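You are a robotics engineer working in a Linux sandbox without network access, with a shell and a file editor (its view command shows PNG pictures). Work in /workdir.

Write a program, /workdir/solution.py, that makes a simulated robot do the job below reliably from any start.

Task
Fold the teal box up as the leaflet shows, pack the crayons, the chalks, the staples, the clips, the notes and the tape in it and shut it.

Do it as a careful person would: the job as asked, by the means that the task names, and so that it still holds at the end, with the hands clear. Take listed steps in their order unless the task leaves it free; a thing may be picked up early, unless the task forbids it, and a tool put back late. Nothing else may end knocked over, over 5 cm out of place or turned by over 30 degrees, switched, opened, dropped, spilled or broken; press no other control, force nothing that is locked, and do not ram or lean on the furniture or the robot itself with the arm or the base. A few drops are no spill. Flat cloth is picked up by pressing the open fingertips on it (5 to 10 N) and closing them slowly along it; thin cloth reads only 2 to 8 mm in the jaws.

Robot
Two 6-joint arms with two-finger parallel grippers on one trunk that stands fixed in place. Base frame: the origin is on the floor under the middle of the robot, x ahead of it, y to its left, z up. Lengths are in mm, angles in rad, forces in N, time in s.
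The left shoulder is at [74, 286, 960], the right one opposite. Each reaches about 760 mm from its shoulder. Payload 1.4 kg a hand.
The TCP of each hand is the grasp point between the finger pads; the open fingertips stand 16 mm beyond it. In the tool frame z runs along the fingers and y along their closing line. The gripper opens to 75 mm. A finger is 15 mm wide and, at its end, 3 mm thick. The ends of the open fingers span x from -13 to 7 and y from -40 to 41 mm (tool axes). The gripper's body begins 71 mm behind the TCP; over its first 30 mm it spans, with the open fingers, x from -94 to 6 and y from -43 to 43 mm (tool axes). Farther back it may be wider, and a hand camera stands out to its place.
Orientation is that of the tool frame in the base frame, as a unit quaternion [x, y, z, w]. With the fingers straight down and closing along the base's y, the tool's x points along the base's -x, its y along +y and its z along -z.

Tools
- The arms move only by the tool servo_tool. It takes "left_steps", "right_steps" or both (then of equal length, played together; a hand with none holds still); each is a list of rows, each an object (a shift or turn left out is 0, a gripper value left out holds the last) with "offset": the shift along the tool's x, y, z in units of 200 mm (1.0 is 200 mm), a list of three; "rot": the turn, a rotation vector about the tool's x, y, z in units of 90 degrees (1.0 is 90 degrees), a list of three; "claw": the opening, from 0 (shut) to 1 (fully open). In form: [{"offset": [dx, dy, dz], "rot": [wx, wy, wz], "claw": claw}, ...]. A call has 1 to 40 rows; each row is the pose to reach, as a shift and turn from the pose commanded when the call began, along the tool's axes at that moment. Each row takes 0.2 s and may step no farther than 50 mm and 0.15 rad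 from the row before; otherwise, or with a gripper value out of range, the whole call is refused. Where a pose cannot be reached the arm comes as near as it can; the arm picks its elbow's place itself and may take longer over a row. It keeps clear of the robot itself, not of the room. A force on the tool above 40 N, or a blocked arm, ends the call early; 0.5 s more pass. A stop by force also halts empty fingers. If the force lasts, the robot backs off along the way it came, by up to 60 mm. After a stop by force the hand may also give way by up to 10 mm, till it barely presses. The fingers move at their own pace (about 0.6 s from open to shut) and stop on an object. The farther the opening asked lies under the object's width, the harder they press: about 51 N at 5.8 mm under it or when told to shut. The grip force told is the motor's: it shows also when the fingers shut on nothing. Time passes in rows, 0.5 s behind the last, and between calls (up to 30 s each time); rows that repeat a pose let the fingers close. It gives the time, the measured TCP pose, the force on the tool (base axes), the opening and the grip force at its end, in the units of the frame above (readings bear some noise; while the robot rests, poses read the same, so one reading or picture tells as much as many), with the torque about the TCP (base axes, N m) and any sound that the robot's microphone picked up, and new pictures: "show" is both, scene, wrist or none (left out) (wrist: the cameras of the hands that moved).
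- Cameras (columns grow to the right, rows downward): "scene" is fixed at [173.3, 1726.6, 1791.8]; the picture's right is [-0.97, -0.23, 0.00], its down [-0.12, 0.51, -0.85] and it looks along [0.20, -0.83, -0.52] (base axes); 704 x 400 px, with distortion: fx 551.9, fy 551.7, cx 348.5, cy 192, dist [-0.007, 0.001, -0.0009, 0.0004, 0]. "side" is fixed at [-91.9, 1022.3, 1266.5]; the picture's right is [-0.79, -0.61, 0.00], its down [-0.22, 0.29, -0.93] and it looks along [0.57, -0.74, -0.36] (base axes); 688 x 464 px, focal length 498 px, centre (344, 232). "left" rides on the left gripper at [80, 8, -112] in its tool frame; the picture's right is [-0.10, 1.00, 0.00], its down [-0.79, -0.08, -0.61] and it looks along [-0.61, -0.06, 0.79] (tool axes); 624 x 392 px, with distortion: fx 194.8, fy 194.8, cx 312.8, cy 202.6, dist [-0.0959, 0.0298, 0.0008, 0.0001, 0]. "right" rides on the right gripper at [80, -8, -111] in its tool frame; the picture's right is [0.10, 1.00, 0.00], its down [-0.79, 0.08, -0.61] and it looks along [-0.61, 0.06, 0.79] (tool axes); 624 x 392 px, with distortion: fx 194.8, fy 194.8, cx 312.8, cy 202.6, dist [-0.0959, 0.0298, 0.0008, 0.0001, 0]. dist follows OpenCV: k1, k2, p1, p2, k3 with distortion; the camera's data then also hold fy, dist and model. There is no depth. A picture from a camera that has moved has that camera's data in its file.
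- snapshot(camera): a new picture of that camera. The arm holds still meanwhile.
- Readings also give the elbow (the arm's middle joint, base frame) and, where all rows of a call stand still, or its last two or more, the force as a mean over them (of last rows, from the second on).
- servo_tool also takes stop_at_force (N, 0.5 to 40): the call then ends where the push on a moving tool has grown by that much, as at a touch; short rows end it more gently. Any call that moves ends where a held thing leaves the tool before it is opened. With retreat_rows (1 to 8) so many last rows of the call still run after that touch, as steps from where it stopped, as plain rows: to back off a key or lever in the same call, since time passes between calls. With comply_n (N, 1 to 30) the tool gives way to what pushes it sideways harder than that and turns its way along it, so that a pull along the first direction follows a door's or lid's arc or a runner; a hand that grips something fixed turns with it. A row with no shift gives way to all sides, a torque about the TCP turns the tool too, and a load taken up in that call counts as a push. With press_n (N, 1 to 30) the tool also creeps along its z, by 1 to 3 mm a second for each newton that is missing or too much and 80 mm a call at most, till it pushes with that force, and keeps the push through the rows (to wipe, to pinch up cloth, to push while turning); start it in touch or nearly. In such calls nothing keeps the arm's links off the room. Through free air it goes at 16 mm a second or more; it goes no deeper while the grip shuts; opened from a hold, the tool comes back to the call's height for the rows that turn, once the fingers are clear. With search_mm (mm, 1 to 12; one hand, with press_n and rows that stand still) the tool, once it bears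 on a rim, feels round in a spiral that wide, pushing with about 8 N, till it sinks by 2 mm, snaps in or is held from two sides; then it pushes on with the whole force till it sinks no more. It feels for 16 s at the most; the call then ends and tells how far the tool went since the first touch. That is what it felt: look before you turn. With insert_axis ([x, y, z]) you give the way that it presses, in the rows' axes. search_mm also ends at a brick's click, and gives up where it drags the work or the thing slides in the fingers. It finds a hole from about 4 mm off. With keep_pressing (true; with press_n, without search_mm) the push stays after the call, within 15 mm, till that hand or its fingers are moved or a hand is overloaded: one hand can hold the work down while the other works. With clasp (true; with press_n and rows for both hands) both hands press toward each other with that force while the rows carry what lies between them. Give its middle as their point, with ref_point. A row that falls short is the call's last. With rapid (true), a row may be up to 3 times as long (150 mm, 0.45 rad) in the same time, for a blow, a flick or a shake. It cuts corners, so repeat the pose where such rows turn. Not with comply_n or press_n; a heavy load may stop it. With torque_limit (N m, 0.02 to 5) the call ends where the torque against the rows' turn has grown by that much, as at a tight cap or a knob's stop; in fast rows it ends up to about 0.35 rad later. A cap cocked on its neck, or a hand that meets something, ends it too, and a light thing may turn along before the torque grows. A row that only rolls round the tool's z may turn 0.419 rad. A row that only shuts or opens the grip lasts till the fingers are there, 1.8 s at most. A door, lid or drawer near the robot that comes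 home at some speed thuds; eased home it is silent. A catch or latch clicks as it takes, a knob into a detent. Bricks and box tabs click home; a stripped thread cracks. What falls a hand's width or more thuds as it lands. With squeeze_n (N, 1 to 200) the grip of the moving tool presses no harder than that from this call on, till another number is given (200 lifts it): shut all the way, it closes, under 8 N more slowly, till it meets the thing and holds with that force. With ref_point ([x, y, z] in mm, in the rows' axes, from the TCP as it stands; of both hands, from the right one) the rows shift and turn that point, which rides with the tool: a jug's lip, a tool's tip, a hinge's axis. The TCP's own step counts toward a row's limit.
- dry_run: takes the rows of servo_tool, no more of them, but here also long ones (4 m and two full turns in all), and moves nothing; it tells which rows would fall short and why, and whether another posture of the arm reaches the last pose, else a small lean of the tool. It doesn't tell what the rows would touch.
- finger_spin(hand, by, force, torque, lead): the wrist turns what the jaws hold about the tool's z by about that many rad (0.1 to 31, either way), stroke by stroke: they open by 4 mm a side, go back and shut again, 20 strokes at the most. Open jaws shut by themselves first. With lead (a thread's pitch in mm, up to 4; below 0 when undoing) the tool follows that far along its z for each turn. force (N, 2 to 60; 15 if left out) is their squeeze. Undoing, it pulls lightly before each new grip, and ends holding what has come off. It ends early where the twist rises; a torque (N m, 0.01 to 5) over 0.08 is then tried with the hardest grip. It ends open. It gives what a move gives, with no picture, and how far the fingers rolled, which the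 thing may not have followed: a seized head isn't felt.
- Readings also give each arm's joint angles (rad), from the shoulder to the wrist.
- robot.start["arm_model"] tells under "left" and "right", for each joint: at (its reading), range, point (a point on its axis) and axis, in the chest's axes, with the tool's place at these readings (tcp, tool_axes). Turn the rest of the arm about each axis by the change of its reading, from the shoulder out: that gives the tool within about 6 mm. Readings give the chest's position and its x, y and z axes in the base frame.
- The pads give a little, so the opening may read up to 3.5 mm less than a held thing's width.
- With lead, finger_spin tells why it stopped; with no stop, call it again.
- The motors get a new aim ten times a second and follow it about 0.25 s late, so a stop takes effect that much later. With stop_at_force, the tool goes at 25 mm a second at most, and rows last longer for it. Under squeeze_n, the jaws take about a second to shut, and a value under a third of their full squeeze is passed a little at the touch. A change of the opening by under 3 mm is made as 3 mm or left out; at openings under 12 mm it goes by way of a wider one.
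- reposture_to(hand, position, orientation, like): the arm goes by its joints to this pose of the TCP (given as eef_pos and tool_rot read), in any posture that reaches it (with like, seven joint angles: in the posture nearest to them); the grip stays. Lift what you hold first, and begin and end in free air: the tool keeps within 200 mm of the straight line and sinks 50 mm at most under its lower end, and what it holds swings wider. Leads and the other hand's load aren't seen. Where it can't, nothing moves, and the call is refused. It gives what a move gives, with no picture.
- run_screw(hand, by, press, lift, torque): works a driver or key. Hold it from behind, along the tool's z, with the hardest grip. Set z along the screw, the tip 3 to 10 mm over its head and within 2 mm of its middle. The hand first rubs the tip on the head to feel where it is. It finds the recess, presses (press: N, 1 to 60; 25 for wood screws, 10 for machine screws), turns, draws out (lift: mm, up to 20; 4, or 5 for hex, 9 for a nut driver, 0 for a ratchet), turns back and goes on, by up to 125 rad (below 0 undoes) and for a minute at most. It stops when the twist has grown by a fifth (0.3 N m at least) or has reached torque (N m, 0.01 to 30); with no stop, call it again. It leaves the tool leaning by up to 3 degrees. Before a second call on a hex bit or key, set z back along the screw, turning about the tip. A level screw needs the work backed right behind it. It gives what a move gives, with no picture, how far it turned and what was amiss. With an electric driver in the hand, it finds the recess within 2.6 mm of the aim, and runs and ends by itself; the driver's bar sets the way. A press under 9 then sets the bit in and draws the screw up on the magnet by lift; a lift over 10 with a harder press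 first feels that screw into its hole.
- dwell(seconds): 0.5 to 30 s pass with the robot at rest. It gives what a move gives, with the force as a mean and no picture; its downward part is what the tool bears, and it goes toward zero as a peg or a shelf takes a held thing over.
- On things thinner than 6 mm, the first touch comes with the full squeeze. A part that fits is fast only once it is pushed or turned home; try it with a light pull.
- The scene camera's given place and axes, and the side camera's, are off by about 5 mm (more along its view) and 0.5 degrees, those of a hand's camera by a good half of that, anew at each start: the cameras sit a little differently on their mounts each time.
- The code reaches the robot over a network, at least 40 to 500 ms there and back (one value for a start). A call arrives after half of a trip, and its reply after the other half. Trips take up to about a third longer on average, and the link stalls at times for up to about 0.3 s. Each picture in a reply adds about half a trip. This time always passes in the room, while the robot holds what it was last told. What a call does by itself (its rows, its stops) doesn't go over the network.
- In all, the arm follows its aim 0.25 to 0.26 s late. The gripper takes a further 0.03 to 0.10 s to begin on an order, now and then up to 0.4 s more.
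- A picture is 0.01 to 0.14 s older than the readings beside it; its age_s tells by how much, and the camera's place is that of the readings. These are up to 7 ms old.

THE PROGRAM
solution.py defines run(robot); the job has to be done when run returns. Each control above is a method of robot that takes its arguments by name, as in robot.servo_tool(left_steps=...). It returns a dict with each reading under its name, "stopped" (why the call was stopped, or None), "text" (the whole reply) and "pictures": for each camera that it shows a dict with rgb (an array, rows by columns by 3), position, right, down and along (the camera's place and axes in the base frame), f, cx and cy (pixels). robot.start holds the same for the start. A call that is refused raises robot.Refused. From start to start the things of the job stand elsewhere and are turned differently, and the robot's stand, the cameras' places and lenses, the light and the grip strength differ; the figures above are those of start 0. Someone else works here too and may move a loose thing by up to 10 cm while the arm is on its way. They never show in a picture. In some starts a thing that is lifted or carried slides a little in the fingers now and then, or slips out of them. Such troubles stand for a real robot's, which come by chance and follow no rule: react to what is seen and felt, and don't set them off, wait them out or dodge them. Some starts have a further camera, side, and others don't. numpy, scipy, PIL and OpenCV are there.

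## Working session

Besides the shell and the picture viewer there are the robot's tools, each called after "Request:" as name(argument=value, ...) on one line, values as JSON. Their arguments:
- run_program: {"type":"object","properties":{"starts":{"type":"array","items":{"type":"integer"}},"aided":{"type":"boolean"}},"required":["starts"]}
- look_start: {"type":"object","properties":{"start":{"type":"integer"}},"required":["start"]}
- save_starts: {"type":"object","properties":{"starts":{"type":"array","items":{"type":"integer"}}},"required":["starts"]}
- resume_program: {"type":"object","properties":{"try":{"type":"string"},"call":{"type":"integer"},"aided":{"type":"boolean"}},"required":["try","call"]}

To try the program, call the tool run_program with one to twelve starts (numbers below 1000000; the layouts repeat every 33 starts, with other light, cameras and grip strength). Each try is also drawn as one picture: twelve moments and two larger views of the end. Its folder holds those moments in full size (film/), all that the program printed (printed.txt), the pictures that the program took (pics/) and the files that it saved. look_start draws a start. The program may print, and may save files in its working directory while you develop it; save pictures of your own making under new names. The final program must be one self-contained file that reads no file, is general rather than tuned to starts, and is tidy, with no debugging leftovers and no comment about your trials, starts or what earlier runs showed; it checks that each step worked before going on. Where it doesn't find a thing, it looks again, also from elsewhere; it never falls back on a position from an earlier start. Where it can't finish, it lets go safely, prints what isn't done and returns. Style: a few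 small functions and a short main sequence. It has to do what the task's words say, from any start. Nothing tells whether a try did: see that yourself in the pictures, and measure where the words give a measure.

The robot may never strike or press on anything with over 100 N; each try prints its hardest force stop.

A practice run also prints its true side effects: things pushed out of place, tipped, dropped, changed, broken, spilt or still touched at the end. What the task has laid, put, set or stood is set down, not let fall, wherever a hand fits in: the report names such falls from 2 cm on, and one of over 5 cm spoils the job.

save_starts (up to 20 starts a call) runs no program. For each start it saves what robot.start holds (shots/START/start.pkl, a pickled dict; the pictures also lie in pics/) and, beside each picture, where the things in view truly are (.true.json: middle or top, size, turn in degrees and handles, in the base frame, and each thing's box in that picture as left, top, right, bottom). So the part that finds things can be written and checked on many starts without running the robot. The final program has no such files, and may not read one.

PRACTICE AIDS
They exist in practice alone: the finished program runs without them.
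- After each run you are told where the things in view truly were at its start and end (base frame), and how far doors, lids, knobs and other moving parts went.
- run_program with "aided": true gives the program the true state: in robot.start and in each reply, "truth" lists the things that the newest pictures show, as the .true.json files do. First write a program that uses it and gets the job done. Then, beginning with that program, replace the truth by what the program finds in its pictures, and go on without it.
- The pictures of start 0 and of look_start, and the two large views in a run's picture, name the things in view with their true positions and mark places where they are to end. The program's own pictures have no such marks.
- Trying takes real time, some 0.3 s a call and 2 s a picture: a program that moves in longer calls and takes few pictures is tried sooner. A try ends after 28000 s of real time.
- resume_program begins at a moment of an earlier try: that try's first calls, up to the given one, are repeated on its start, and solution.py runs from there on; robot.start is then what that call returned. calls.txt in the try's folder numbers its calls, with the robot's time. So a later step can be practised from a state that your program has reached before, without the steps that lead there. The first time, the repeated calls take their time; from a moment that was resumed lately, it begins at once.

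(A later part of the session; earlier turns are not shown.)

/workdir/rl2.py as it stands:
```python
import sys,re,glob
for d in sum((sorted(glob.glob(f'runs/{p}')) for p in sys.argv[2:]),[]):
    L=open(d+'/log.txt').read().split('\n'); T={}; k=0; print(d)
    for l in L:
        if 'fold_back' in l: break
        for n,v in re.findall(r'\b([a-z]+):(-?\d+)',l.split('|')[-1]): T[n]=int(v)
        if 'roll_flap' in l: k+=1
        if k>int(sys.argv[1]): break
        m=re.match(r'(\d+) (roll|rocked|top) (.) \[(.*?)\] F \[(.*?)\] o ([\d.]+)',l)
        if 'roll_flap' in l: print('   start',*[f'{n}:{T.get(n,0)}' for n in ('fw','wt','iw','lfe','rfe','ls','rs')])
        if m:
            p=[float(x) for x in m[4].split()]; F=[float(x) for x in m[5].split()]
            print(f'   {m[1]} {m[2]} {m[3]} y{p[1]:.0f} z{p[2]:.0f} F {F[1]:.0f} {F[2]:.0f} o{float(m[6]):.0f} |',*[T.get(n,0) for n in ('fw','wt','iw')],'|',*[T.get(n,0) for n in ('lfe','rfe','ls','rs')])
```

```bash
cd /workdir; cat src/i_pack.py src/j_lid.py; cat harness.py; cat mk.py; cat ed.py
```

```text
# ---------------------------------------------------------------- packing

AWKWARD = 35                                                 # the cost of a grip beyond which a thing is nudged first


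def slot_of(job, name):
    """Where a thing goes in the box: on the floor, or on the other one of its stack if that is packed."""
    stack = THINGS[name].stack
    below = sum(thing.size[2] for other, thing in THINGS.items() if thing.stack == stack and other not in job.things)
    return np.array([stack, 10, CARD + below])


def grips_on(name):
    """Grips across a thing's width, in its frame, with the lowest corner of the fingertips on what it stands on."""
    yaws = range(0, 360, {'tape': 30, 'notes': 90}.get(name, 180))
    hands = np.array([pointing((0, 0, 0), yaw, pitch) for yaw in yaws for pitch in range(-20, 41, 10)])
    tips = hands[:, :3, 2] * [8, 8, 0] - Z * spots_at(hands, FINGERTIPS[:4])[..., 2].min(1)[:, None]
    return np.array([shift(*tip) @ hand for tip, hand in zip(tips, hands)]), np.repeat(yaws, len(hands) // len(yaws))


def is_inside(job, name):
    return (abs(apply(inv(job.frame), job.things[name][:3, 3]))[:2] < [100, 66]).all()


def obstacles(job, name):
    """Points on the other things and on the box."""
    return np.vstack([apply(job.frame, job.raised())] + [apply(job.things[other], top_of(other)) for other in job.things if other != name])


def reaching(job, arm, name, frame, hands, gap):
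    """The cost for an arm of coming down to each of these poses in the frame of a thing."""
    room = np.minimum(arm.room(frame @ hands), arm.room(frame @ shift(0, 0, 60) @ hands))
    free = clearance(hands, gap, apply(inv(frame), obstacles(job, name)))
    return strain(room) + 3 * intrusion(job, frame @ hands) + 8 * np.maximum(8 - free, 0) + 15 * (1 + hands[:, 2, 2])


def fetching(job, name, frame):
    """The cost for each arm of each grip on a thing that lies in this frame."""
    return np.array([reaching(job, arm, name, frame, grips_on(name)[0], min(THINGS[name].size[1] + 24, JAWS)) for arm in job.arms])


def pack_ways(job, name):
    """The ways to take a thing from where it lies to its slot: the grip on it and its frame in the box."""
    (grips, yaws), efforts = grips_on(name), fetching(job, name, job.things[name])
    options = [(grip, shift(*slot_of(job, name)) @ turn(Z, way - yaw)) for way in (90, -90) for grip, yaw in zip(grips, yaws)]
    poses = np.array([[shift(0, 0, height) @ slot @ grip for height in (3, 70)] for grip, slot in options])
    free = clearance(poses, THINGS[name].size[1] + 6, job.raised()).min(1)
    ways = Ways(options, poses, np.tile(efforts, 2) + 8 * np.maximum(4 - free, 0), floor_points([-60, 60]))
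    return ways if is_inside(job, name) else ways._replace(shunned=job.things[name] @ grips[efforts.min(0).argmin()])


def level_of(job, frame):
    return BOARD if on_map(job.clearing, frame[None, :3, 3])[0] < 0 else TABLE


def seek(job, name):
    """Look for a thing all over the table."""
    for _ in range(2):
        frame = locate(survey(job), name, BOARD)
        if frame is not None:
            job.things[name] = frame
            return
    raise Failed(f'the {name} could not be found')


def sight(job, arm, name, grip):
    """Hover over a thing, looking till it stays put; tells whether it is about where it was thought to be."""
    for _ in range(3):
        known = job.things[name]
        job.travel(arm, known @ shift(0, 0, 60) @ grip, JAWS)
        seen = locate([job.picture(arm)], name, level_of(job, known))
        if seen is None:
            seek(job, name)
            return False
        period = {'tape': 1, 'notes': 90}.get(name, 180)
        twist = (place_of(seen)[2] - place_of(known)[2] + period / 2) % period - period / 2
        job.things[name] = pose(known[:3, :3], seen[:3, 3]) @ turn(Z, twist)
        distance, angle = apart(known, job.things[name])
        if distance > 45 or angle > 20 or distance < 10:
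            return distance < 10 and angle <= 20
    return False


def slide_cost(job, name, move):
    """What it costs to grip a thing after this move in its own frame, and to bump or to leave its footing on the way."""
    frame = job.things[name]
    gaps = cKDTree(obstacles(job, name)).query([apply(frame, top_of(name) + part * move) for part in (0, 0.5, 1)])[0].min(1)
    corners = apply(frame, corners_of(name) + move)
    astray = ((on_map(job.clearing, corners) < 0) != (level_of(job, frame) == BOARD)) | (corners[:, 0] < job.edge)
    far = max(min(norm((corners.mean(0) - arm.shoulder)[:2]) for arm in job.arms) - 540, 0)
    grip = min(fetching(job, name, frame @ shift(*move)).min(), 1e3) ** 0.7 * 3
    return grip + far + 8 * max(min(gaps[0], 10) - gaps.min(), 0) + 200 * astray.mean()


def nudges(job, name):
    """Ways to slide a thing with the shut fingertips, from behind it: cost, arm, pose and move."""
    frame, size = job.things[name], np.array(THINGS[name].size)
    for ahead in (X, Y, -X, -Y):
        cost, stroke = min((slide_cost(job, name, stroke * ahead), stroke) for stroke in (30, 50, 70))
        spots = [6 * Z - (abs(size @ ahead) / 2 + margin) * ahead for margin in (14, 19, 25, 32)]
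        for arm in job.arms:
            yaw = heading(-apply(inv(frame), arm.shoulder))
            hands = np.array([pointing(spot, yaw, pitch, roll) for spot in spots for pitch in range(10, 66, 5) for roll in (0, 90, -90)])
            own = np.interp(clearance(hands, 0, top_of(name)), (-8, 0, 5), (60, 30, 0))
            own += reaching(job, arm, name, frame, hands, 0)
            yield cost + own.min(), arm, hands[own.argmin()], (stroke + 6) * ahead


def nudge(job, name):
    """Slide a thing that is too far off or too near to another to where it can be gripped."""
    cost, arm, hand, move = min(nudges(job, name), key=lambda way: way[0])
    trace(job, arm, f'choose nudge {cost:.0f} {hand[:3, 3]} {move} pitch {np.degrees(np.arccos(-hand[2, 2])):.0f} {(job.things[name] @ hand)[2, :2].round(1)}')
    park(job, job.other(arm))
    if sight(job, arm, name, hand):
        spot, down = job.things[name] @ hand, -0.7 * Z
        job.move(arm, [Aim(shift(0, 0, 45) @ spot, 0)] * 3 + [Aim(shift(0, 0, 14) @ spot)], step=10, squeeze_n=200)
        job.move(arm, [Aim(shift(0, 0, -3) @ spot), Aim(spot, 0, down)], step=1.5)
        job.things[name] = job.things[name] @ shift(*move)
        end = job.things[name] @ hand
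        job.move(arm, [Aim(end, 0, 2 * unit((end - spot)[:3, 3]) + down), Aim(None, 0, down)], step=6)
        trace(job, arm, 'nudged')
        lift_off(job, arm)
        sight(job, arm, name, hand)


def take(job, arm, name, grip):
    """Feel for what the thing stands on with the open fingertips, grip it and lift it."""
    width, spot = THINGS[name].size[1], job.things[name] @ grip
    job.move(arm, [Aim(shift(0, 0, 35) @ spot, min(width + 24, JAWS)), Aim(shift(0, 0, 10) @ spot)], step=12, squeeze_n=200)
    job.move(arm, [Aim(shift(0, 0, -7) @ spot, None, -2 * Z)], step=1.5)
    spot = shift(0, 0, (arm.tip() - spot)[2, 3] + 4.5) @ spot
    trace(job, arm, f'touch {(arm.tip() - job.things[name] @ grip)[:3, 3]}')
    job.move(arm, [Aim(spot)] * 2 + [Aim(spot, 0)] * 6, squeeze_n=GRIP)
    arm.load = name
    if job.holds(arm):
        job.move(arm, [Aim(shift(0, 0, 30) @ spot)], step=8)
    else:
        job.move(arm, [Aim(None, min(width + 24, JAWS))] * 4, squeeze_n=200)
        arm.load = None


def put(job, arm, grip, slot):
    """Set the held thing down in its slot, unless it is lost on the way."""
    hover(job, arm, slot @ grip, None, 70)
    if job.holds(arm):
        job.move(arm, job.aims([shift(0, 0, 10) @ slot @ grip]), step=10)
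        job.move(arm, job.aims([shift(0, 0, -3) @ slot @ grip], down=1.5), step=1.5)
        trace(job, arm, f'set {(job.local(arm) - slot @ grip)[:3, 3]}')
        here, gap, arm.load = shift(0, 0, (arm.tip() - arm.goal)[2, 3] + 1) @ arm.goal, arm.opening + 8, None
        job.move(arm, [Aim(here, gap)] * 4 + [Aim(shift(0, 0, 70) @ here)], step=10, squeeze_n=200)


def is_packed(job, arm, name):
    """Whether the thing is seen lying in its slot."""
    slot = slot_of(job, name)
    for height, roll in ((90, 0), (130, 50), (130, -50)):
        job.travel(arm, job.frame @ job.from_shoulder(arm, np.add(slot, Z * height), 10, roll), JAWS)
        view = job.picture(arm)
        spots = [apply(inv(job.frame), view.on_plane(patch, TABLE + slot[2] + 18)) for patch in patches(view, name)]
        if any((abs(spot.mean(0) - slot)[:2] < [28, 45]).all() and np.ptp(spot, axis=0).max() > 25 for spot in spots):
            return True
    return False


def fetch(job, name):
    """Take a thing to its slot; tells whether it was set down there."""
    arrange(job, [pack_ways(job, name), lid_ways(job)], 60)
    arm, (grip, slot) = choose(job, pack_ways(job, name))
    if sight(job, arm, name, grip):
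        attempt(job, take, job, arm, name, grip)
    carried = job.holds(arm)
    for _ in range(3):
        if job.holds(arm):
            attempt(job, put, job, arm, shift(0, 0, 2.5) @ grip, slot)
    require(not job.holds(arm), f'the {name} could not be set down')
    released, arm.load = carried and arm.load is None, None
    return released and is_packed(job, arm, name)


def pack(job, name):
    """Pack a thing, from wherever it is found if it slips.  If it falls into the box and cannot be gripped, it stays there."""
    for index in range(16):
        awkward, inside = pack_ways(job, name).penalties.min() > AWKWARD, is_inside(job, name)
        if not inside and index % 4 < 3 and (awkward or index % 8 == 6):
            attempt(job, nudge, job, name)
        elif inside and (awkward or index > 8) or fetch(job, name):
            del job.things[name]
            return mark(job)
    raise Failed(f'the {name} could not be packed')
# ---------------------------------------------------------------- the lid

# One hand is hooked over the lid's hinge: its leading fingertip lies on the lid, the other behind the back wall.
AJAR, BENT, HOOK_LEAN, LID_HINGE = 67, 22, 33, np.array([0, 74, 46.3])
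# The angles of the back wall and the lid, the fingertip's reach from the lid's hinge, and its push forward and down.
RISING = [(60, 4, 82, 2, -0.3), (75, 6, 68, 3.2, 2), (88, 8, 54, 4.4, 4), (90, 15, 52, 5.5, 4)]


def on_lid(job, hand, wall, lid, reach, forward=0, down=0):
    """The aim at which the hook touches the lid at these angles; while the lid leans back, the finger meets its edge."""
    hand = turn(X, 0.85 * max(lid - AJAR, 0)) @ hand
    span, frame = hand[:3, 1] * np.sign(hand[1, 1]), job.panel('lid', {'back wall': wall, 'lid': lid})
    slope = max(np.arctan2(-hand[:3, 2] @ frame[:3, 2], -hand[:3, 2] @ frame[:3, 1]) + 0.2, 0)
    tip = apply(frame, [0, 253 - (134 - reach) * np.cos(slope), (reach - 134) * np.sin(slope)])
    tip += hand[:3, 2] / hand[2, 2] * max(6 - tip[2], 0)
    gap = min((reach * cos_sin(max(lid, AJAR))[1] + 5) / span[1], JAWS) * np.interp(wall, (45, 75), (0, 1))
    return Aim(shift(*tip + span * gap / 2) @ hand, gap, (0, -forward, -down))


def lid_path(job, hand):
    """The aims that bring the back wall up and start the lid on its way over.

    The finger must not slide down the edge of a lid that lies flat, or that buckles.  A lid that is bent already is
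    pushed low down, or the wall stays behind.
    """
    wall, lid = job.angles['back wall'], job.angles['lid']
    if lid > BENT:
        end = on_lid(job, hand, 90, AJAR - 6, 52, 5.5, 2)
        return [Aim(shift(0, 125, 0) @ end.pose, end.gap), end]
    reach = np.interp(wall, (12, 22), (106, 84))
    arc = [(angle, lid, min(reach + (angle - wall) / 4, 108), 0.5, -1) for angle in np.arange(wall, 50, 7)]
    rising = [(row[0], max(row[1], lid), *row[2:]) for row in RISING if row[0] > wall + 5 or row[0] == 90]
    return [on_lid(job, hand, *row) for row in [(wall - 8, lid, reach), *arc, *rising]]


def felt_lid(job, arm):
    """The lid's angle and the hook's reach, going by where the leading fingertip is."""
    _, y, z = min((apply(job.local(arm), side * Y * arm.opening / 2) - LID_HINGE for side in (1, -1)), key=lambda tip: tip[1])
    return heading([z, -y]) + 1.5, np.hypot(y, z)


def at_front(jaws, y, z, back=0, down=0, gap=45):
    """The aim with the upper fingertip at a point before the box, the lower one 17 mm farther out."""
    up = jaws[:3, 1] * np.sign(jaws[2, 1])
    return Aim(shift(*[0, y, z] - up * gap / 2) @ pose(jaws[:3, :3]), gap, (0, back, -down))


def lid_ways(job):
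    """Hooks for one hand; the other first holds the front wall in its jaws and then pushes the tuck."""
    hands = [turn(Y, tilt) @ pointing((0, 0, 0), -90, HOOK_LEAN, roll) for tilt in (-15, 0, 15) for roll in (-90, 90)]
    poses = np.array([[on_lid(job, hand, *row).pose for row in ((25, 0, 82), (75, 6, 68), (90, 90, 52), (90, AJAR, 52))]
                      for hand in hands])
    fronts = [[at_front(pointing((0, 0, 0), 90, lean, roll) @ turn(Y, tilt), y, z, gap=gap).pose
               for y, z, lean, gap in ((-71, 48, 58, 15), (-105, 95, 68, 45), (-59, 56, 68, 45))]
              for tilt in (-20, -10, 0, 10, 20) for roll in (-90, 90)]
    return Ways(hands, poses, 60 * abs(poses[:, 0, 0, 2]) ** 2, floor_points([-60, 50]), 12, held=np.array(fronts),
                walls=job.raised(FLAP, {'back wall': 90, 'lid': 55})[::2], swept=lid_corners(job))


def lower_lid(job, arm, hand, grip):
    """Bring the lid over till it is nearly ajar while the other hand holds the front wall; gives the hook's aims."""
    def hook(lid, forward, down):
        return job.placed([on_lid(job, hand, 90, lid, reach, forward, down)])

    holder, path, reach = job.other(arm), lid_path(job, hand), 52
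    press(job, holder, grip, 15, 14)
    leaving = job.aims([grip, shift(0, -8, 5) @ grip, shift(0, -40, 8) @ grip])
    job.move(holder, [Aim(None, None, job.frame[:3, :3] @ [0, 6, -15])], step=3)
    job.travel(arm, job.frame @ path[0].pose @ shift(0, 0, -60), path[0].gap)
    measure(job, arm, job.picture(arm))
    for part in [path[:3], path[3:5], path[5:-4], path[-4:-2], path[-2:]] if len(path) > 9 else [path]:
        job.move(arm, job.placed(part), step=10)
        trace(job, arm, f'rise {((arm.tip() - arm.goal)[:3, 3] @ job.frame[:3, :3]).round()}')
    if job.angles['lid'] > BENT:
        job.move(arm, hook(AJAR - 8, 2.4, 2.5), step=4)
    else:
        for down in (6.5, 9, 11):
            if felt_lid(job, arm)[1] > 60:
                job.move(arm, hook(15, 5.5, down), step=5)
        reach = np.clip(felt_lid(job, arm)[1], 44, 64)
        job.move(arm, [hook(lid, *np.multiply(310 / reach, cos_sin(lid)))[0] for lid in np.linspace(23, AJAR - 5, 5)], step=8)
    trace(job, arm, f'hook {np.round(felt_lid(job, arm))} {(arm.tip() - arm.goal)[:3, 3] @ job.frame[:3, :3]}')
    if felt_lid(job, arm)[1] > 72:
        raise Stopped
    job.move(holder, leaving, step=15)
    return hook


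def see_tuck(job, arm, frame):
    """The box's frame as this arm sees it, and the lid's angle by the dark line under the tuck; none shows once it is in."""
    def along(image, spots):
        pixels = view.project(apply(inv(view.pose) @ frame, spots[:, None] + np.outer(range(-80, 81, 5), X)))
        return np.ma.masked_where(sample(view.clear, pixels, 0) == 0, sample(image, pixels))

    view, angles = job.picture(arm), {**job.angles, 'back wall': 90, 'lid': AJAR}
    frame, _, _, share = fit_box(view, frame, angles, {}, (16, 8, 4), (inv(frame) @ arm.tip())[:3, 3], 0.3, ['lid'])
    if share < 0.1:
        raise Stopped
    wall, lids = np.array([(0, -75.5, z) for z in range(14, 62)]), np.arange(45, 84)
    green, teal = along(view.rgb[..., 1], wall), np.percentile(along(view.tint, wall).compressed(), 70)
    edges = np.array([apply(job.panel('tuck', {'back wall': 90, 'lid': lid}), [0, 294, 0]) for lid in lids])
    above, below = (along(view.tint, edges + step * Z).clip(0, teal) for step in (2, -2))
    lid = lids[(above - below).mean(1).argmax()]
    darkest = np.ma.median(green.min(0) / np.ma.median(green, 0))
    trace(job, arm, f'edge {lid} dark {darkest:.2f} share {share:.2f}')
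    return frame, lid if darkest < 0.62 else None


def push_tuck(job, arm, hook, jaws, frame, lid):
    """Bend the tuck in with the other hand's upper fingertip and lower it behind the front wall; tells whether it gave."""
    def both(fronts, *hooked):
        aims = placed(frame, [at_front(jaws, *row) for row in fronts])
        job.play({pusher: pusher.line(aims, 3), **({arm: arm.line(hook(*hooked), 2.5)} if hooked else {})})
        trace(job, pusher, f'tuck {(pusher.tip() - pusher.goal)[:3, 3] @ frame[:3, :3]} {np.round(felt_lid(job, arm))}')
        return ((pusher.tip() - pusher.goal)[:3, 3] @ frame[:3, :3])[1:]

    pusher, felt = job.other(arm), felt_lid(job, arm)[0]
    _, y, z = apply(job.panel('tuck', {'back wall': 90, 'lid': lid}), [0, 280, 0])
    both([(y - 10, z + 3, 0, 0, 53), (y, z, 2, 0.5, 53)])
    back, up = both([((y - 56) / 2, z - 2.5, 6, 1.5, 53), (-56, z - 5, 10, 2, 53)], felt, 5.5, 1.5)
    if back > -9 and -8 < up < 9:
        back, up = both([(-58, 60, 11, 3)], felt + 76 - lid, 8, 8)
        if back > -9 and up < 9:
            both([(-60, 56, 9, 1)], felt + 81 - lid, 7, 11)
            both([(-63, 57, 3), (-82, 62)], felt + 83 - lid, 4, 10)
            return True
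    _, _, height = apply(inv(frame) @ pusher.tip(), Y * np.sign(jaws[2, 1]) * 22.5)
    both([(-70, height, 3), (-105, height)], felt, 2, 3)
    return False


def tuck_in(job, arm, hook, jaws, frame):
    """Set the lid just ajar by eye and push the tuck in, till it is seen to be in; tells whether it is."""
    pusher, aimed, pushed = job.other(arm), AJAR - 6, False
    for _ in range(12):
        job.move(pusher, placed(frame, [at_front(jaws, -105, 95)]), step=15)
        frame, lid = see_tuck(job, pusher, frame)
        if lid is None and pushed:
            return True
        lid = lid or AJAR + 8
        if AJAR - 3 <= lid <= AJAR + 4:
            pushed = push_tuck(job, arm, hook, jaws, frame, lid)
            if pushed:
                continue
        aimed, pushed = np.clip(aimed + 0.8 * np.clip(AJAR - lid, -9, 9), 40, 76), False
        job.move(arm, hook(aimed, 2.4, 4.4), step=4)
    return False


def close_once(job):
    """Lower the lid and tuck it in; then press it home and keep it so while its creases settle."""
    arm, hand, (grip, jaws, _) = choose_pair(job, lid_ways(job))
    hover(job, job.other(arm), grip, 15)
    frame = job.frame
    hook = lower_lid(job, arm, hand, grip)
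    inside = tuck_in(job, arm, hook, jaws, frame)
    job.move(job.other(arm), placed(frame, [at_front(jaws, -115, 95), at_front(jaws, -125, 130)]), step=15)
    if inside:
        job.move(arm, hook(88, 3, 22) + hook(94, 3, 22) * 4, step=3)
        job.wait(20)
        trace(job, arm, 'home')
        job.angles.update({'back wall': 88, 'lid': 92, 'tuck': 90})
    job.move(arm, [Aim(), Aim(shift(0, 0, 8) @ arm.goal), Aim(shift(0, 25, 160) @ arm.goal)], step=10)


def press_lid(job):
    """Press a lid whose tuck is in down on its front part, and keep it so while its creases settle."""
    spots = np.array([pointing([0, -40, 48], yaw, pitch) for yaw in range(0, 360, 30) for pitch in (5, 20)])
    arm, spot = choose(job, Ways(spots, spots[:, None], 60 * (1 + spots[:, 2, 2]), floor_points([-60, 50]), down=14))
    hover(job, arm, spot, 0, 110)
    job.move(arm, job.aims([shift(0, 0, 40) @ spot]) + job.aims([shift(0, 0, 12) @ spot], down=3), step=5)
    press(job, arm, spot, 0, 14)
    job.wait(30)
    lift_off(job, arm)


def shut_lid(job):
    """Shut the lid, and see that it stays down."""
    def is_tucked():
        return job.angles['lid'] + job.angles['back wall'] > 150

    tucked = [{'lid': lid, 'back wall': 88, 'tuck': 90} for lid in (74, 80, 86, 92, 96)]
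    sprung = [{'lid': lid, 'back wall': wall, 'tuck': min(job.angles['tuck'], 70) - 4}
              for lid in range(6, 61, 6) for wall in range(30, 73, 6)]
    for _ in range(6):
        if not is_tucked():
            arrange(job, [lid_ways(job)], 35)
        attempt(job, press_lid if is_tucked() else close_once, job)
        job.wait(10)
        if not (is_tucked() and review(job, tucked, certain=False)):
            review(job, sprung + tucked)
        if job.angles['lid'] + job.angles['back wall'] > 172:
            return
    raise Failed('the lid would not stay shut')
import os; os.environ["OMP_NUM_THREADS"]=os.environ["OPENBLAS_NUM_THREADS"]="1"
import sys; sys.path.insert(0,'/workdir')
from dbg import *
def run(robot): full(robot)
import glob
open('/workdir/sol.py','w').write('\n\n'.join(open(f).read() for f in sorted(glob.glob('/workdir/src/[a-z]_*.py'))))
def sub(f,a,b,n=1):
    f='/workdir/src/'+f; s=open(f).read(); assert s.count(a)>=1,(f,a); assert n==0 or s.count(a)==1,('many',a); open(f,'w').write(s.replace(a,b))
def swap(f,start,end,new):
    f='/workdir/src/'+f; s=open(f).read(); a=s.index(start); b=s.index(end,a+1) if end else len(s); open(f,'w').write(s[:a]+new+s[b:])
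```

```bash
cd /workdir; python3 rl2.py 8 097_start21 | cut -c1-220 | head -80; grep -n -i "stop" runs/097_start21/log.txt | cut -c1-260 | head -30
```

```text
runs/097_start21
   start fw:34 wt:1 iw:1 lfe:94 rfe:99 ls:92 rs:92
   284 roll l y-43 z69 F -4 12 o55 | 91 39 4 | 100 100 92 92
   286 roll l y-52 z60 F -5 27 o45 | 91 34 1 | 104 105 92 92
   288 roll l y-55 z55 F -4 29 o43 | 91 34 1 | 105 106 92 92
   290 roll l y-55 z54 F -4 32 o43 | 91 34 1 | 105 106 92 92
   start fw:52 wt:19 iw:1 lfe:95 rfe:100 ls:92 rs:92
   315 roll l y-25 z70 F -2 8 o54 | 91 61 10 | 98 100 91 92
   317 roll l y-26 z52 F -3 15 o45 | 91 94 13 | 98 100 92 92
   319 roll l y-26 z46 F -1 19 o42 | 91 92 26 | 97 100 92 92
   321 roll l y-28 z14 F 0 5 o42 | 91 99 56 | 92 100 92 92
   323 roll l y-34 z10 F 3 5 o30 | 90 98 57 | 92 100 92 92
   325 roll l y-46 z13 F 4 -0 o0 | 88 92 48 | 90 100 92 92
   start fw:46 wt:52 iw:27 lfe:89 rfe:89 ls:92 rs:92
   347 roll r y-37 z58 F -8 0 o73 | 91 52 27 | 89 91 92 92
   349 roll r y-37 z44 F -7 4 o40 | 91 60 28 | 93 93 92 92
   351 roll r y-38 z29 F -8 3 o35 | 91 83 37 | 94 94 92 92
   353 roll r y-43 z24 F -7 7 o26 | 91 97 46 | 93 93 92 92
   355 roll r y-49 z23 F -0 6 o18 | 90 98 59 | 91 91 92 92
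   start fw:52 wt:57 iw:32 lfe:89 rfe:89 ls:92 rs:92
   392 roll l y-42 z58 F -9 -0 o73 | 91 57 32 | 91 91 90 92
   394 roll l y-47 z42 F -8 3 o41 | 91 63 32 | 93 93 90 91
   396 roll l y-49 z31 F -6 6 o35 | 91 81 40 | 93 93 90 91
   401 roll l y-53 z25 F -7 7 o26 | 91 95 48 | 90 91 90 92
   403 roll l y-59 z23 F -1 8 o18 | 89 97 61 | 90 90 90 91
   start fw:52 wt:57 iw:34 lfe:89 rfe:90 ls:90 rs:91
   427 roll l y-38 z57 F -8 -2 o72 | 91 57 34 | 89 91 90 91
   429 roll l y-41 z40 F -8 2 o41 | 91 59 34 | 92 92 90 91
   431 roll l y-43 z30 F -6 5 o35 | 91 78 41 | 93 93 90 91
   436 roll l y-47 z23 F -6 5 o26 | 90 94 50 | 90 90 90 91
   438 roll l y-53 z22 F -1 11 o18 | 89 97 61 | 90 90 90 91
   start fw:52 wt:57 iw:34 lfe:89 rfe:90 ls:90 rs:91
   459 roll l y-46 z57 F -11 -2 o73 | 91 57 34 | 93 93 90 91
   461 roll l y-55 z40 F -10 2 o41 | 91 60 34 | 99 99 90 91
   463 roll l y-58 z32 F -8 6 o35 | 91 75 40 | 100 100 90 91
   468 roll l y-62 z26 F -8 7 o26 | 91 89 48 | 92 92 90 91
   473 roll l y-66 z26 F -3 12 o16 | 90 95 61 | 92 92 90 91
   start fw:52 wt:57 iw:34 lfe:89 rfe:90 ls:90 rs:92
   500 roll l y-38 z59 F -8 -2 o72 | 90 57 34 | 89 90 90 92
   502 roll l y-47 z42 F -8 3 o40 | 91 59 34 | 93 93 90 92
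   504 roll l y-48 z32 F -6 3 o36 | 91 77 41 | 93 93 90 92
   509 roll l y-52 z25 F -6 5 o26 | 90 92 50 | 90 90 90 92
   511 roll l y-58 z24 F -1 11 o18 | 89 98 60 | 90 90 90 92
   start fw:52 wt:57 iw:34 lfe:89 rfe:90 ls:90 rs:91
   532 roll l y-52 z56 F -13 -1 o73 | 91 57 34 | 89 100 90 91
   534 roll l y-61 z38 F -10 2 o40 | 91 61 34 | 105 105 90 91
   536 roll l y-62 z33 F -10 8 o36 | 91 69 42 | 105 106 91 91
   541 roll l y-66 z29 F -9 8 o26 | 91 85 47 | 96 96 92 91
   546 roll l y-72 z27 F -5 15 o15 | 91 91 68 | 93 93 92 91
43:  ! 89 ['stopped in row 6 (left hand): the held thing left the tool; the commanded pose is now the measured one']
148:  ! 291 ['stopped in row 3 (left hand): the force on the tool passed its limit at 40 N (the readings are from after the stop); the commanded pose is now the mea']
197:  ! 397 ['stopped in row 3 (left hand): the held thing left the tool; the commanded pose is now the measured one']
214:  ! 432 ['stopped in row 4 (left hand): the held thing left the tool; the commanded pose is now the measured one']
229:  ! 464 ['stopped in row 2 (left hand): the held thing left the tool; the commanded pose is now the measured one']
231:  ! 469 ['stopped in row 2 (left hand): the held thing left the tool; the commanded pose is now the measured one']
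249:  ! 505 ['stopped in row 4 (left hand): the held thing left the tool; the commanded pose is now the measured one']
264:  ! 537 ['stopped in row 4 (left hand): the held thing left the tool; the commanded pose is now the measured one']
266:  ! 542 ['stopped in row 2 (left hand): the held thing left the tool; the commanded pose is now the measured one']
```

```bash
cd /workdir; sed -n 135,215p runs/097_start21/log.txt | cut -c1-330
```

```text
== 270 
== 270 fold_front
#### 270 lock_wall
#### 270 roll_flap
   left arrange 199 -> [ 447.  126. -100.] [199.   0.] hops []
   left choose hold [45. 30.  3.] cost 201 46
274 seer ok 0.97/0.01 d[-2.5  1.  -0.9] fw:35 rs:91 rfe:102 rbe:-44 ls:93 lfe:95 lbe:-44 | rs:92 rbe:-45 rfe:99 fw:34 wt:1 ls:92 lfe:94 box 436,136,742 -98 t0
280 seel ok 0.76/0.03 d[ 6.  -0.7 -5.1] fw:34 rs:92 rfe:99 rbe:-43 ls:91 lfe:94 lbe:-43 | rs:92 iw:1 rbe:-45 rfe:99 wt:1 fw:34 ls:92 box 436,136,741 -98 t0
284 roll l [ 20.8 -43.   68.8] F [ 1.  -3.5 11.7] o 55.1 iw:4 wt:39 rs:92 fw:91 rfe:100 rbe:-45 lfe:100 box 436,136,741 -98 t0
286 roll l [ 22.1 -51.6  60.5] F [-2.9 -5.2 27. ] o 45.2 iw:1 wt:34 fw:91 rs:92 rfe:105 rbe:-45 lfe:104 box 437,136,741 -98 t0
288 roll l [ 22.5 -55.4  54.7] F [-3.2 -3.6 29.4] o 42.6 iw:1 wt:34 fw:91 rs:92 rfe:106 rbe:-45 lfe:105 box 437,136,741 -98 t0
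290 roll l [ 22.6 -55.   54.4] F [-3.  -4.1 31.6] o 42.6 iw:1 wt:34 fw:91 rs:92 rfe:106 rbe:-45 lfe:105 box 437,136,741 -98 t0
#### 290 recover
  ! 291 ['stopped in row 3 (left hand): the force on the tool passed its limit at 40 N (the readings are from after the stop); the commanded pose is now the mea']
300 seer ok 0.88/0.02 d[-3.9  2.4  4.8] fw:51 wt:21 rs:90 rfe:98 rbe:-43 ls:91 lfe:94 lbe:-43 | rfe:100 iw:1 rs:92 wt:19 fw:52 rbe:-45 lfe:95 box 437,135,741 -98 t0
   evidence 52 by 34
303 seer ok 0.91/0.01 d[ 1.  -1.3 -0.6] fw:50 wt:21 rs:90 rfe:99 rbe:-44 ls:92 lfe:95 lbe:-45 | iw:1 rfe:100 wt:19 rs:92 fw:52 rbe:-45 lfe:95 ls:92 box 437,135,741 -98 t0
   evidence 52 by 45
== 303 
#### 303 roll_flap
   left arrange 53 -> [ 448.  124. -100.] [53.  0.] hops []
   left choose hold [45. 55.  3.] cost 56 50
306 seer ok 0.95/0.01 d[-0.2 -2.2 -1.5] fw:50 wt:21 rs:91 rfe:99 rbe:-44 ls:92 lfe:95 lbe:-46 | rs:92 rbe:-45 rfe:100 fw:52 wt:19 iw:1 box 437,135,741 -98 t0
312 seel BAD 0.17/0.18 d[ 0.  0. -0.] fw:47 wt:20 rs:92 rfe:99 rbe:-44 ls:91 lfe:97 lbe:-46 | rs:92 iw:1 rbe:-45 wt:19 rfe:100 fw:52 lfe:95 box 437,136,741 -98 t0
315 roll l [-17.4 -24.6  70.5] F [ 1.5 -1.7  8. ] o 54.5 iw:10 wt:61 fw:91 rs:92 rbe:-45 lfe:98 ls:91 box 437,136,741 -98 t0
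317 roll l [-17.4 -25.6  51.8] F [-0.6 -3.4 15.1] o 45.2 iw:13 wt:94 fw:91 rs:92 rbe:-45 lfe:98 ls:92 box 437,136,741 -98 t0
319 roll l [-17.8 -26.5  46. ] F [ 0.3 -1.3 18.7] o 42.2 iw:26 wt:92 fw:91 rs:92 lfe:97 rbe:-45 ls:92 box 437,136,741 -98 t0
321 roll l [-18.8 -27.5  14. ] F [1.1 0.4 4.8] o 41.9 iw:56 fw:91 wt:99 lfe:92 rs:92 rbe:-45 ls:92 box 437,136,741 -98 t0
323 roll l [-18.2 -33.7   9.8] F [0.4 3.4 4.7] o 29.7 iw:57 fw:90 wt:98 lfe:92 rs:92 rbe:-45 ls:92 box 437,136,741 -98 t0
325 roll l [-15.4 -45.5  13.2] F [-0.1  4.5 -0.5] o 0.0 iw:48 fw:88 wt:92 lfe:90 rs:92 rbe:-45 ls:92 box 431,135,741 -96 t0
331 seer ok 0.92/0.02 d[-15.3  -6.3  -0.9] fw:49 wt:9 iw:71 rs:90 rfe:97 rbe:-44 ls:92 lfe:96 lbe:-46 | rfe:89 iw:27 rs:92 wt:52 fw:46 rbe:-45 lfe:89 box 412,135,741 -92 t0
   evidence 52 by 98
334 seer ok 0.91/0.02 d[-0.6 -2.   0.4] fw:42 wt:60 iw:24 rs:90 rfe:94 rbe:-44 ls:93 lfe:96 lbe:-45 | rs:92 rbe:-45 rfe:89 iw:27 wt:52 fw:46 lfe:89 box 412,135,741 -92 t0
   evidence 44 by 147
== 334 
#### 334 roll_flap
   left arrange 68 -> [424. 122. -94.] [68.  0.] hops []
   right choose hold [-45.  55.   3.] cost 80 47
338 seel ok 0.93/0.01 d[-1.9 -0.8  4.6] fw:44 wt:59 iw:23 rs:93 rfe:89 rbe:-45 ls:91 lfe:96 lbe:-44 | ls:92 lbe:-44 lfe:89 iw:27 fw:46 box 412,135,741 -92 t0
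344 seer ok 0.92/0.01 d[-1.2  1.6 -0.7] fw:47 wt:56 iw:20 rs:93 rfe:89 rbe:-45 ls:91 lfe:96 lbe:-44 | iw:27 wt:52 ls:92 lbe:-44 fw:46 rfe:89 lfe:89 box 412,135,741 -92 t0
347 roll r [ 28.6 -37.   58.1] F [ 2.  -7.7  0.2] o 72.6 iw:27 wt:52 fw:91 rfe:91 ls:92 lbe:-44 rs:92 box 417,132,741 -89 t0
349 roll r [ 33.3 -37.   44.2] F [ 3.  -6.8  4. ] o 40.3 wt:60 iw:28 fw:91 rfe:93 ls:92 lbe:-44 lfe:93 box 426,128,741 -85 t0
351 roll r [ 34.  -38.5  28.9] F [ 2.8 -7.7  3.4] o 35.0 wt:83 iw:37 fw:91 rfe:94 ls:92 lbe:-44 lfe:94 box 426,128,741 -85 t0
353 roll r [ 33.8 -42.7  23.8] F [ 3.  -6.7  6.8] o 25.7 wt:97 iw:46 fw:91 rfe:93 ls:92 lbe:-44 lfe:93 box 426,128,741 -85 t0
355 roll r [ 32.2 -48.6  23.3] F [-0.5 -0.1  6.1] o 18.2 wt:98 fw:90 iw:59 rfe:91 ls:92 lbe:-44 lfe:91 box 426,128,741 -85 t0
  ! 356 ['right hand out of reach, approached as far as the arm can: row 12 (row 12: the arm would meet the other arm; short by 7.0 mm and 0.0 rad)']
#### 356 recover
366 seel ok 0.86/0.01 d[ 2.6 -5.  -0.9] fw:52 wt:58 iw:31 rs:93 rfe:89 rbe:-46 ls:90 lfe:91 lbe:-43 | ls:92 lbe:-44 lfe:89 iw:32 wt:57 fw:52 rfe:89 box 426,128,741 -85 t0
   evidence 52 by 107
369 seel ok 0.92/0.01 d[ 0.8  0.4 -1. ] fw:53 wt:57 iw:33 rs:92 rfe:89 rbe:-46 ls:90 lfe:91 lbe:-43 | iw:32 lfe:89 wt:57 ls:92 fw:52 lbe:-44 rfe:89 rs:92 box 426,128,741 -85 t0
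   evidence 52 by 223
== 369 
#### 369 roll_flap
   left arrange 107 -> [360. 236. 153.] [15.  0.] hops [(np.int32(0), 14)]
372 seel ok 0.89/0.01 d[-0.6  1.5  1.7] fw:52 wt:56 iw:33 rs:92 rfe:89 rbe:-45 ls:90 lfe:91 lbe:-42 | ls:92 lbe:-44 lfe:89 iw:32 fw:52 wt:57 box 426,128,741 -85 t0
379 seel ok 0.90/0.01 d[-1.7 -0.8  0.1] fw:53 wt:55 iw:32 rs:92 rfe:89 rbe:-45 ls:89 lfe:91 lbe:-42 | ls:90 lbe:-44 lfe:89 iw:32 wt:57 fw:52 box 345,244,742 155 t0
   left choose hold [ 0. 55.  3.] cost 12 10
383 seer ok 0.88/0.01 d[-2.4  2.3  1.2] fw:53 wt:56 iw:32 rs:93 rfe:89 rbe:-45 ls:88 lfe:91 lbe:-42 | rs:92 rbe:-45 ls:90 lbe:-44 iw:32 fw:52 box 345,244,742 155 t0
389 seel ok 0.84/0.01 d[ 1.3 -4.5 -4.1] fw:52 wt:55 iw:32 rs:91 rfe:89 rbe:-43 ls:90 lfe:91 lbe:-42 | iw:32 wt:57 fw:52 rfe:89 rs:92 rbe:-45 ls:90 box 346,246,741 155 t0
392 roll l [ 24.2 -42.3  57.9] F [ 0.2 -9.2 -0.1] o 72.9 iw:32 wt:57 fw:91 rfe:91 rs:92 lfe:91 rbe:-45 box 344,243,743 157 t1
394 roll l [ 27.5 -47.4  41.8] F [ 1.2 -8.2  2.9] o 40.6 wt:63 iw:32 fw:91 rfe:93 lfe:93 rs:91 rbe:-45 box 341,238,741 158 t0
396 roll l [ 26.6 -49.1  31.4] F [-0.9 -6.5  6. ] o 35.3 wt:81 iw:40 fw:91 rfe:93 lfe:93 rs:91 rbe:-45 box 341,238,741 158 t0
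  ! 397 ['stopped in row 3 (left hand): the held thing left the tool; the commanded pose is now the measured one']
401 roll l [ 26.5 -53.   25.1] F [ 0.1 -7.3  7.1] o 26.1 wt:95 iw:48 fw:91 rfe:91 lfe:90 rs:92 ls:90 box 341,237,741 158 t0
403 roll l [ 25.3 -59.1  23.2] F [ 2.  -0.9  8.4] o 17.8 wt:97 iw:61 fw:89 rfe:90 lfe:90 rs:91 ls:90 box 341,237,741 158 t0
409 seer ok 0.83/0.01 d[-0.4 -2.8 -1.2] fw:42 wt:29 iw:72 rs:91 rfe:88 rbe:-43 ls:88 lfe:90 lbe:-42 | iw:34 wt:57 rs:91 ls:90 fw:52 rfe:90 lfe:89 box 341,238,741 158 t0
   evidence 44 by 22
412 seer ok 0.76/0.01 d[-1.   0.7  0.5] fw:40 wt:43 iw:60 rs:91 rfe:88 rbe:-43 ls:88 lfe:91 lbe:-42 | rs:91 rbe:-45 rfe:90 iw:34 wt:57 fw:52 box 341,238,741 158 t0
   evidence 44 by 7
415 seer ok 0.80/0.01 d[-1.   2.1 -0. ] fw:42 wt:43 iw:60 rs:90 rfe:88 rbe:-42 ls:87 lfe:91 lbe:-42 | rs:91 rbe:-45 rfe:90 iw:34 wt:57 fw:52 lfe:89 box 341,238,741 158 t0
   evidence 44 by 30
== 415 
#### 415 roll_flap
   left choose hold [-45.  55.   3.] cost 12 10
418 seer ok 0.75/0.01 d[-0.4 -6.1  0. ] fw:41 wt:40 iw:57 rs:91 rfe:87 rbe:-42 ls:91 lfe:90 lbe:-43 | ls:90 lbe:-44 iw:34 lfe:89 fw:52 wt:57 box 341,238,741 158 t0
424 seel ok 0.76/0.01 d[-4.6 -6.8  1.9] fw:43 wt:40 iw:57 rs:91 rfe:87 rbe:-43 ls:93 lfe:90 lbe:-43 | iw:34 wt:57 lbe:-44 fw:52 ls:90 rfe:90 lfe:89 box 342,240,741 159 t0
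427 roll l [ 31.8 -38.1  56.9] F [ 1.  -8.3 -2.3] o 71.9 iw:34 wt:57 fw:91 bw:1 rfe:91 lbe:-44 ls:90 rs:91 box 333,231,743 164 t1
429 roll l [ 39.1 -41.   40.5] F [ 0.4 -7.9  2.4] o 40.9 wt:59 iw:34 fw:91 rfe:92 lbe:-44 ls:90 lfe:92 box 328,226,741 167 t0
431 roll l [ 37.9 -43.   30.1] F [ 0.6 -6.3  4.9] o 35.3 wt:78 iw:41 fw:91 rfe:93 lbe:-44 ls:90 lfe:93 box 328,225,741 167 t0
  ! 432 ['stopped in row 4 (left hand): the held thing left the tool; the commanded pose is now the measured one']
436 roll l [ 37.3 -46.8  22.8] F [ 0.2 -5.8  5.2] o 26.1 wt:94 iw:50 fw:90 rfe:90 lbe:-44 ls:90 lfe:90 box 328,225,741 167 t0
```

```bash
cd /workdir; cat dbg.py; ls runs/097_start21 | head -30; ls runs/097_start21 | wc -l
```

```text
from sol import *
import sol
np.set_printoptions(precision=1,suppress=True,linewidth=200)
def overlay(v,frame,angles,sc=1.5,text=''):
    im=np.ascontiguousarray(cv2.resize(np.clip(v.rgb*1.5*(.7+.3*v.clear[...,None]),0,255).astype(np.uint8),None,fx=sc,fy=sc,interpolation=cv2.INTER_CUBIC)[:,:,::-1])
    for u in visible_rim(v,inv(v.pose)@frame@panel_frames(angles))[2]: cv2.circle(im,tuple(np.int32(((u+.5)*sc-.5)*8)),8,(0,0,255),-1,cv2.LINE_AA,3)
    cv2.putText(im,text,(5,20),0,.7,(0,255,255),2); return im
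import pickle,time,sys
LIMIT=[1e18]
class Proxy:
    """counts calls, keeps truth"""
    def __init__(s,rb,n=0,T=None): s.rb=rb; s.start=rb.start; s.Refused=rb.Refused; s.n=n; s.T=T or {}; s.fresh={}; s.note(rb.start)
    def note(s,r):
        s.r=r
        if r.get('truth'): s.fresh={t['name'].replace('teal box ',''):t for t in r['truth']}; s.T.update(s.fresh)
    def __getattr__(s,f):
        def call(**k):
            if time.time()>LIMIT[0]: raise TimeoutError
            r=getattr(s.rb,f)(**k); s.n+=1; s.note(r)
            ex=[l for l in r['text'].split('\n') if l and not l.startswith(('left_','right_','chest','time_s','left joints','right joints','stops so far'))]
            if f=='servo_tool' and (ex or r['stopped']): print('  !',s.n,[e[:150] for e in ex])
            return r
        return call
    def ang(s):
        b=s.fresh.get('teal box'); sh=lambda k:''.join(w[0] for w in k.split()) if ' ' in k else k
        return ' '.join(f"{sh(k)}:{t['now']:.0f}" for k,t in s.fresh.items() if abs(t.get('now',0))>=1)+(f" box {b['centre'][0]:.0f},{b['centre'][1]:.0f},{b['centre'][2]:.0f} {b['yaw']:.0f} t{b['tilt']:.0f}" if b else '')
View.__getstate__=lambda s:{k:v for k,v in s.__dict__.items() if k in('pose','focal','centre','dist','clear')}
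Job.__getstate__=lambda s:{k:v for k,v in s.__dict__.items() if k!='robot'}
SH=lambda k:''.join(w[0] for w in k.split()) if ' ' in k else k
_fit=sol.fit_box; LAST={}
def fit_box_(*a,**k):
    r=_fit(*a,**k); LAST[id(r[0])]=r; return r
sol.fit_box=fit_box_
_measure=sol.measure
def measure_(job,arm,view,*a,**k):
    before=job.frame; LAST.clear(); res=_measure(job,arm,view,*a,**k); ok=res is not None; rb=job.robot; r=LAST.get(id(job.frame)) or list(LAST.values())[-1]
    p=arm.tip()[:3,3]; d=apply(job.frame@inv(before),p)-p
    if VERB[0] or not ok: print(f"{rb.n} see{arm.name[0]} {'ok' if ok else 'BAD'} {r[3]:.2f}/{np.divide(*Coverage(view,r[0],r[1]).mismatch(r[1])):.2f} d{d}",*[f'{SH(k)}:{v:.0f}' for k,v in r[1].items() if abs(v)>2],'|',rb.ang())
    cv2.imwrite(f'k_{rb.n:03d}_{arm.name}.jpg',overlay(view,r[0],r[1],1,f'{rb.n} see')); pickle.dump((view.pose,np.packbits(view.clear),before,r,dict(rb.T),arm.tip()),open(f'm_{rb.n:03d}.pkl','wb'))
    return res
sol.measure=measure=measure_; VERB=[1]
def keep(rb,cam,tag):
    r=rb.snapshot(camera=cam); im=np.ascontiguousarray(np.clip(r['pictures'][cam]['rgb'][:,:,::-1]*1.5,0,255).astype(np.uint8)); cv2.putText(im,f'{rb.n} {tag}',(5,20),0,.7,(0,255,255),2); cv2.imwrite(f'k_{rb.n:03d}_{cam}.jpg',im)
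def trace(job,arm,tag,cam=None):
    if job is None or arm is None: return print('  ',tag)
    rb=job.robot
    if tag.startswith(('choose','arrange')): return print('  ',arm.name,tag)
    if TRACE[0]: keep(rb,cam or arm.name,tag)
    print(rb.n,tag,arm.name[0],job.local(arm)[:3,3],'F',arm.force@job.frame[:3,:3],'o',arm.opening,rb.ang() if TRACE[0] else '')
sol.trace=trace; TRACE=[1]
def mark(job,tag=''):
    rb=job.robot; pickle.dump((job,rb.n,rb.T),open(f'st_{rb.n}.pkl','wb')); print(f'== {rb.n} {tag}')
sol.mark=mark
def begin(robot,src=None):
    if not src: return Job(Proxy(robot))
    job,n,T=pickle.load(open(f'/workdir/runs/{src[0]}/st_{src[1]}.pkl','rb')); job.robot=Proxy(robot,n,T)
    if getattr(job,'airspace',None) is None: stub_map(job,283,(545,-195,40),(700,330))
    job.__dict__.setdefault('things',{}); job.__dict__.setdefault('packed',[])
    if type(robot).__name__=='Mock': robot.sync(job)
    return job

def lag(job,arm,tag=''):
    arm.note(job.robot.dwell(seconds=0.5)); a,b=arm.tip(),arm.tip(arm.joints); print(job.robot.n,'lag',tag,arm.name,(a-b)[:3,3],np.degrees(rotvec(a[:3,:3]@b[:3,:3].T)))

def stub_map(job,edge,board,leaf):
    g=np.dstack([*np.mgrid[:250,:350]*4+MAP_CORNER[:,None,None],np.zeros((250,350))])
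    q=apply(inv(on_table(*board)),g); bad=(abs(q[...,0])<105)&(abs(q[...,1])<130)|(g[...,0]>leaf[0])&(g[...,1]>leaf[1])
    job.edge=edge; job.clearing=distances(bad)-distances(~bad)
    job.airspace=cv2.distanceTransform(np.uint8(~((g[...,0]>leaf[0])&(g[...,1]>leaf[1]))),cv2.DIST_L2,5)*4

def full(robot,src=None,steps=None,minutes=999):
    """whole job with a log file; prints a short summary"""
    import builtins,traceback,io
    LIMIT[0]=time.time()+60*minutes; out=sys.stdout; sys.stdout=log=open('log.txt','w',buffering=1); notes=[]; t0=time.time()
    def wrapstep(name):
        f=getattr(sol,name)
        def g(job,*a,**k):
            n=job.robot.n; print(f'#### {n} {name}',*[x for x in a if isinstance(x,str)]); r=f(job,*a,**k)
            if name in TOP: notes.append(f'{name[:9]}:{job.robot.n}'); mark(job,name)
            return r
        setattr(sol,name,g)
    TOP=('get_bearings','fold_sides','fold_front','lock_wall','fold_back','pack_all','shut_lid')
    for name in TOP+('crease','fold_ear','raise_wall','pack','recover','seek','roll_flap','lower_lid'): wrapstep(name)
    try:
        if src or steps:
            job=begin(robot,src); job.__dict__.setdefault('clicks',0)
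            for st in steps: sol.persist(job,getattr(sol,st) if isinstance(st,str) else st)
        else: sol.run(Proxy(robot))
    except Exception: traceback.print_exc(file=log)
    sys.stdout=out; log.close(); L=open('log.txt').read().split('\n')
    print(*notes,f'{time.time()-t0:.0f}s stops',sum('stopped in' in l for l in L),'BAD',sum(' BAD ' in l for l in L)); print(L[-2][:200])

def resumed(robot,cands,**k):
    """cands: {(run,call): steps}"""
    def t(run,call): return [float(re.search(r'([\d.]+) s',l)[1]) for l in open(f'/workdir/runs/{run}/calls.txt') if l.split()[0]==str(call)][0]
    src=min(cands,key=lambda c:abs(t(*c)-robot.start['time_s'])); print(src,t(*src),robot.start['time_s']); full(robot,src,cands[src],**k)
calls.txt
film
film.png
k_003_left.jpg
k_006_left.jpg
k_009_left.jpg
k_012_left.jpg
k_016_right.jpg
k_019_right.jpg
k_022_right.jpg
k_025_right.jpg
k_049_left.jpg
k_056_left.jpg
k_061_left.jpg
k_064_left.jpg
k_067_left.jpg
k_072_left.jpg
k_077_left.jpg
k_080_left.jpg
k_083_left.jpg
k_088_left.jpg
k_094_left.jpg
k_100_left.jpg
k_103_left.jpg
k_106_left.jpg
k_111_left.jpg
k_114_left.jpg
k_120_left.jpg
k_123_left.jpg
k_126_left.jpg
252
```

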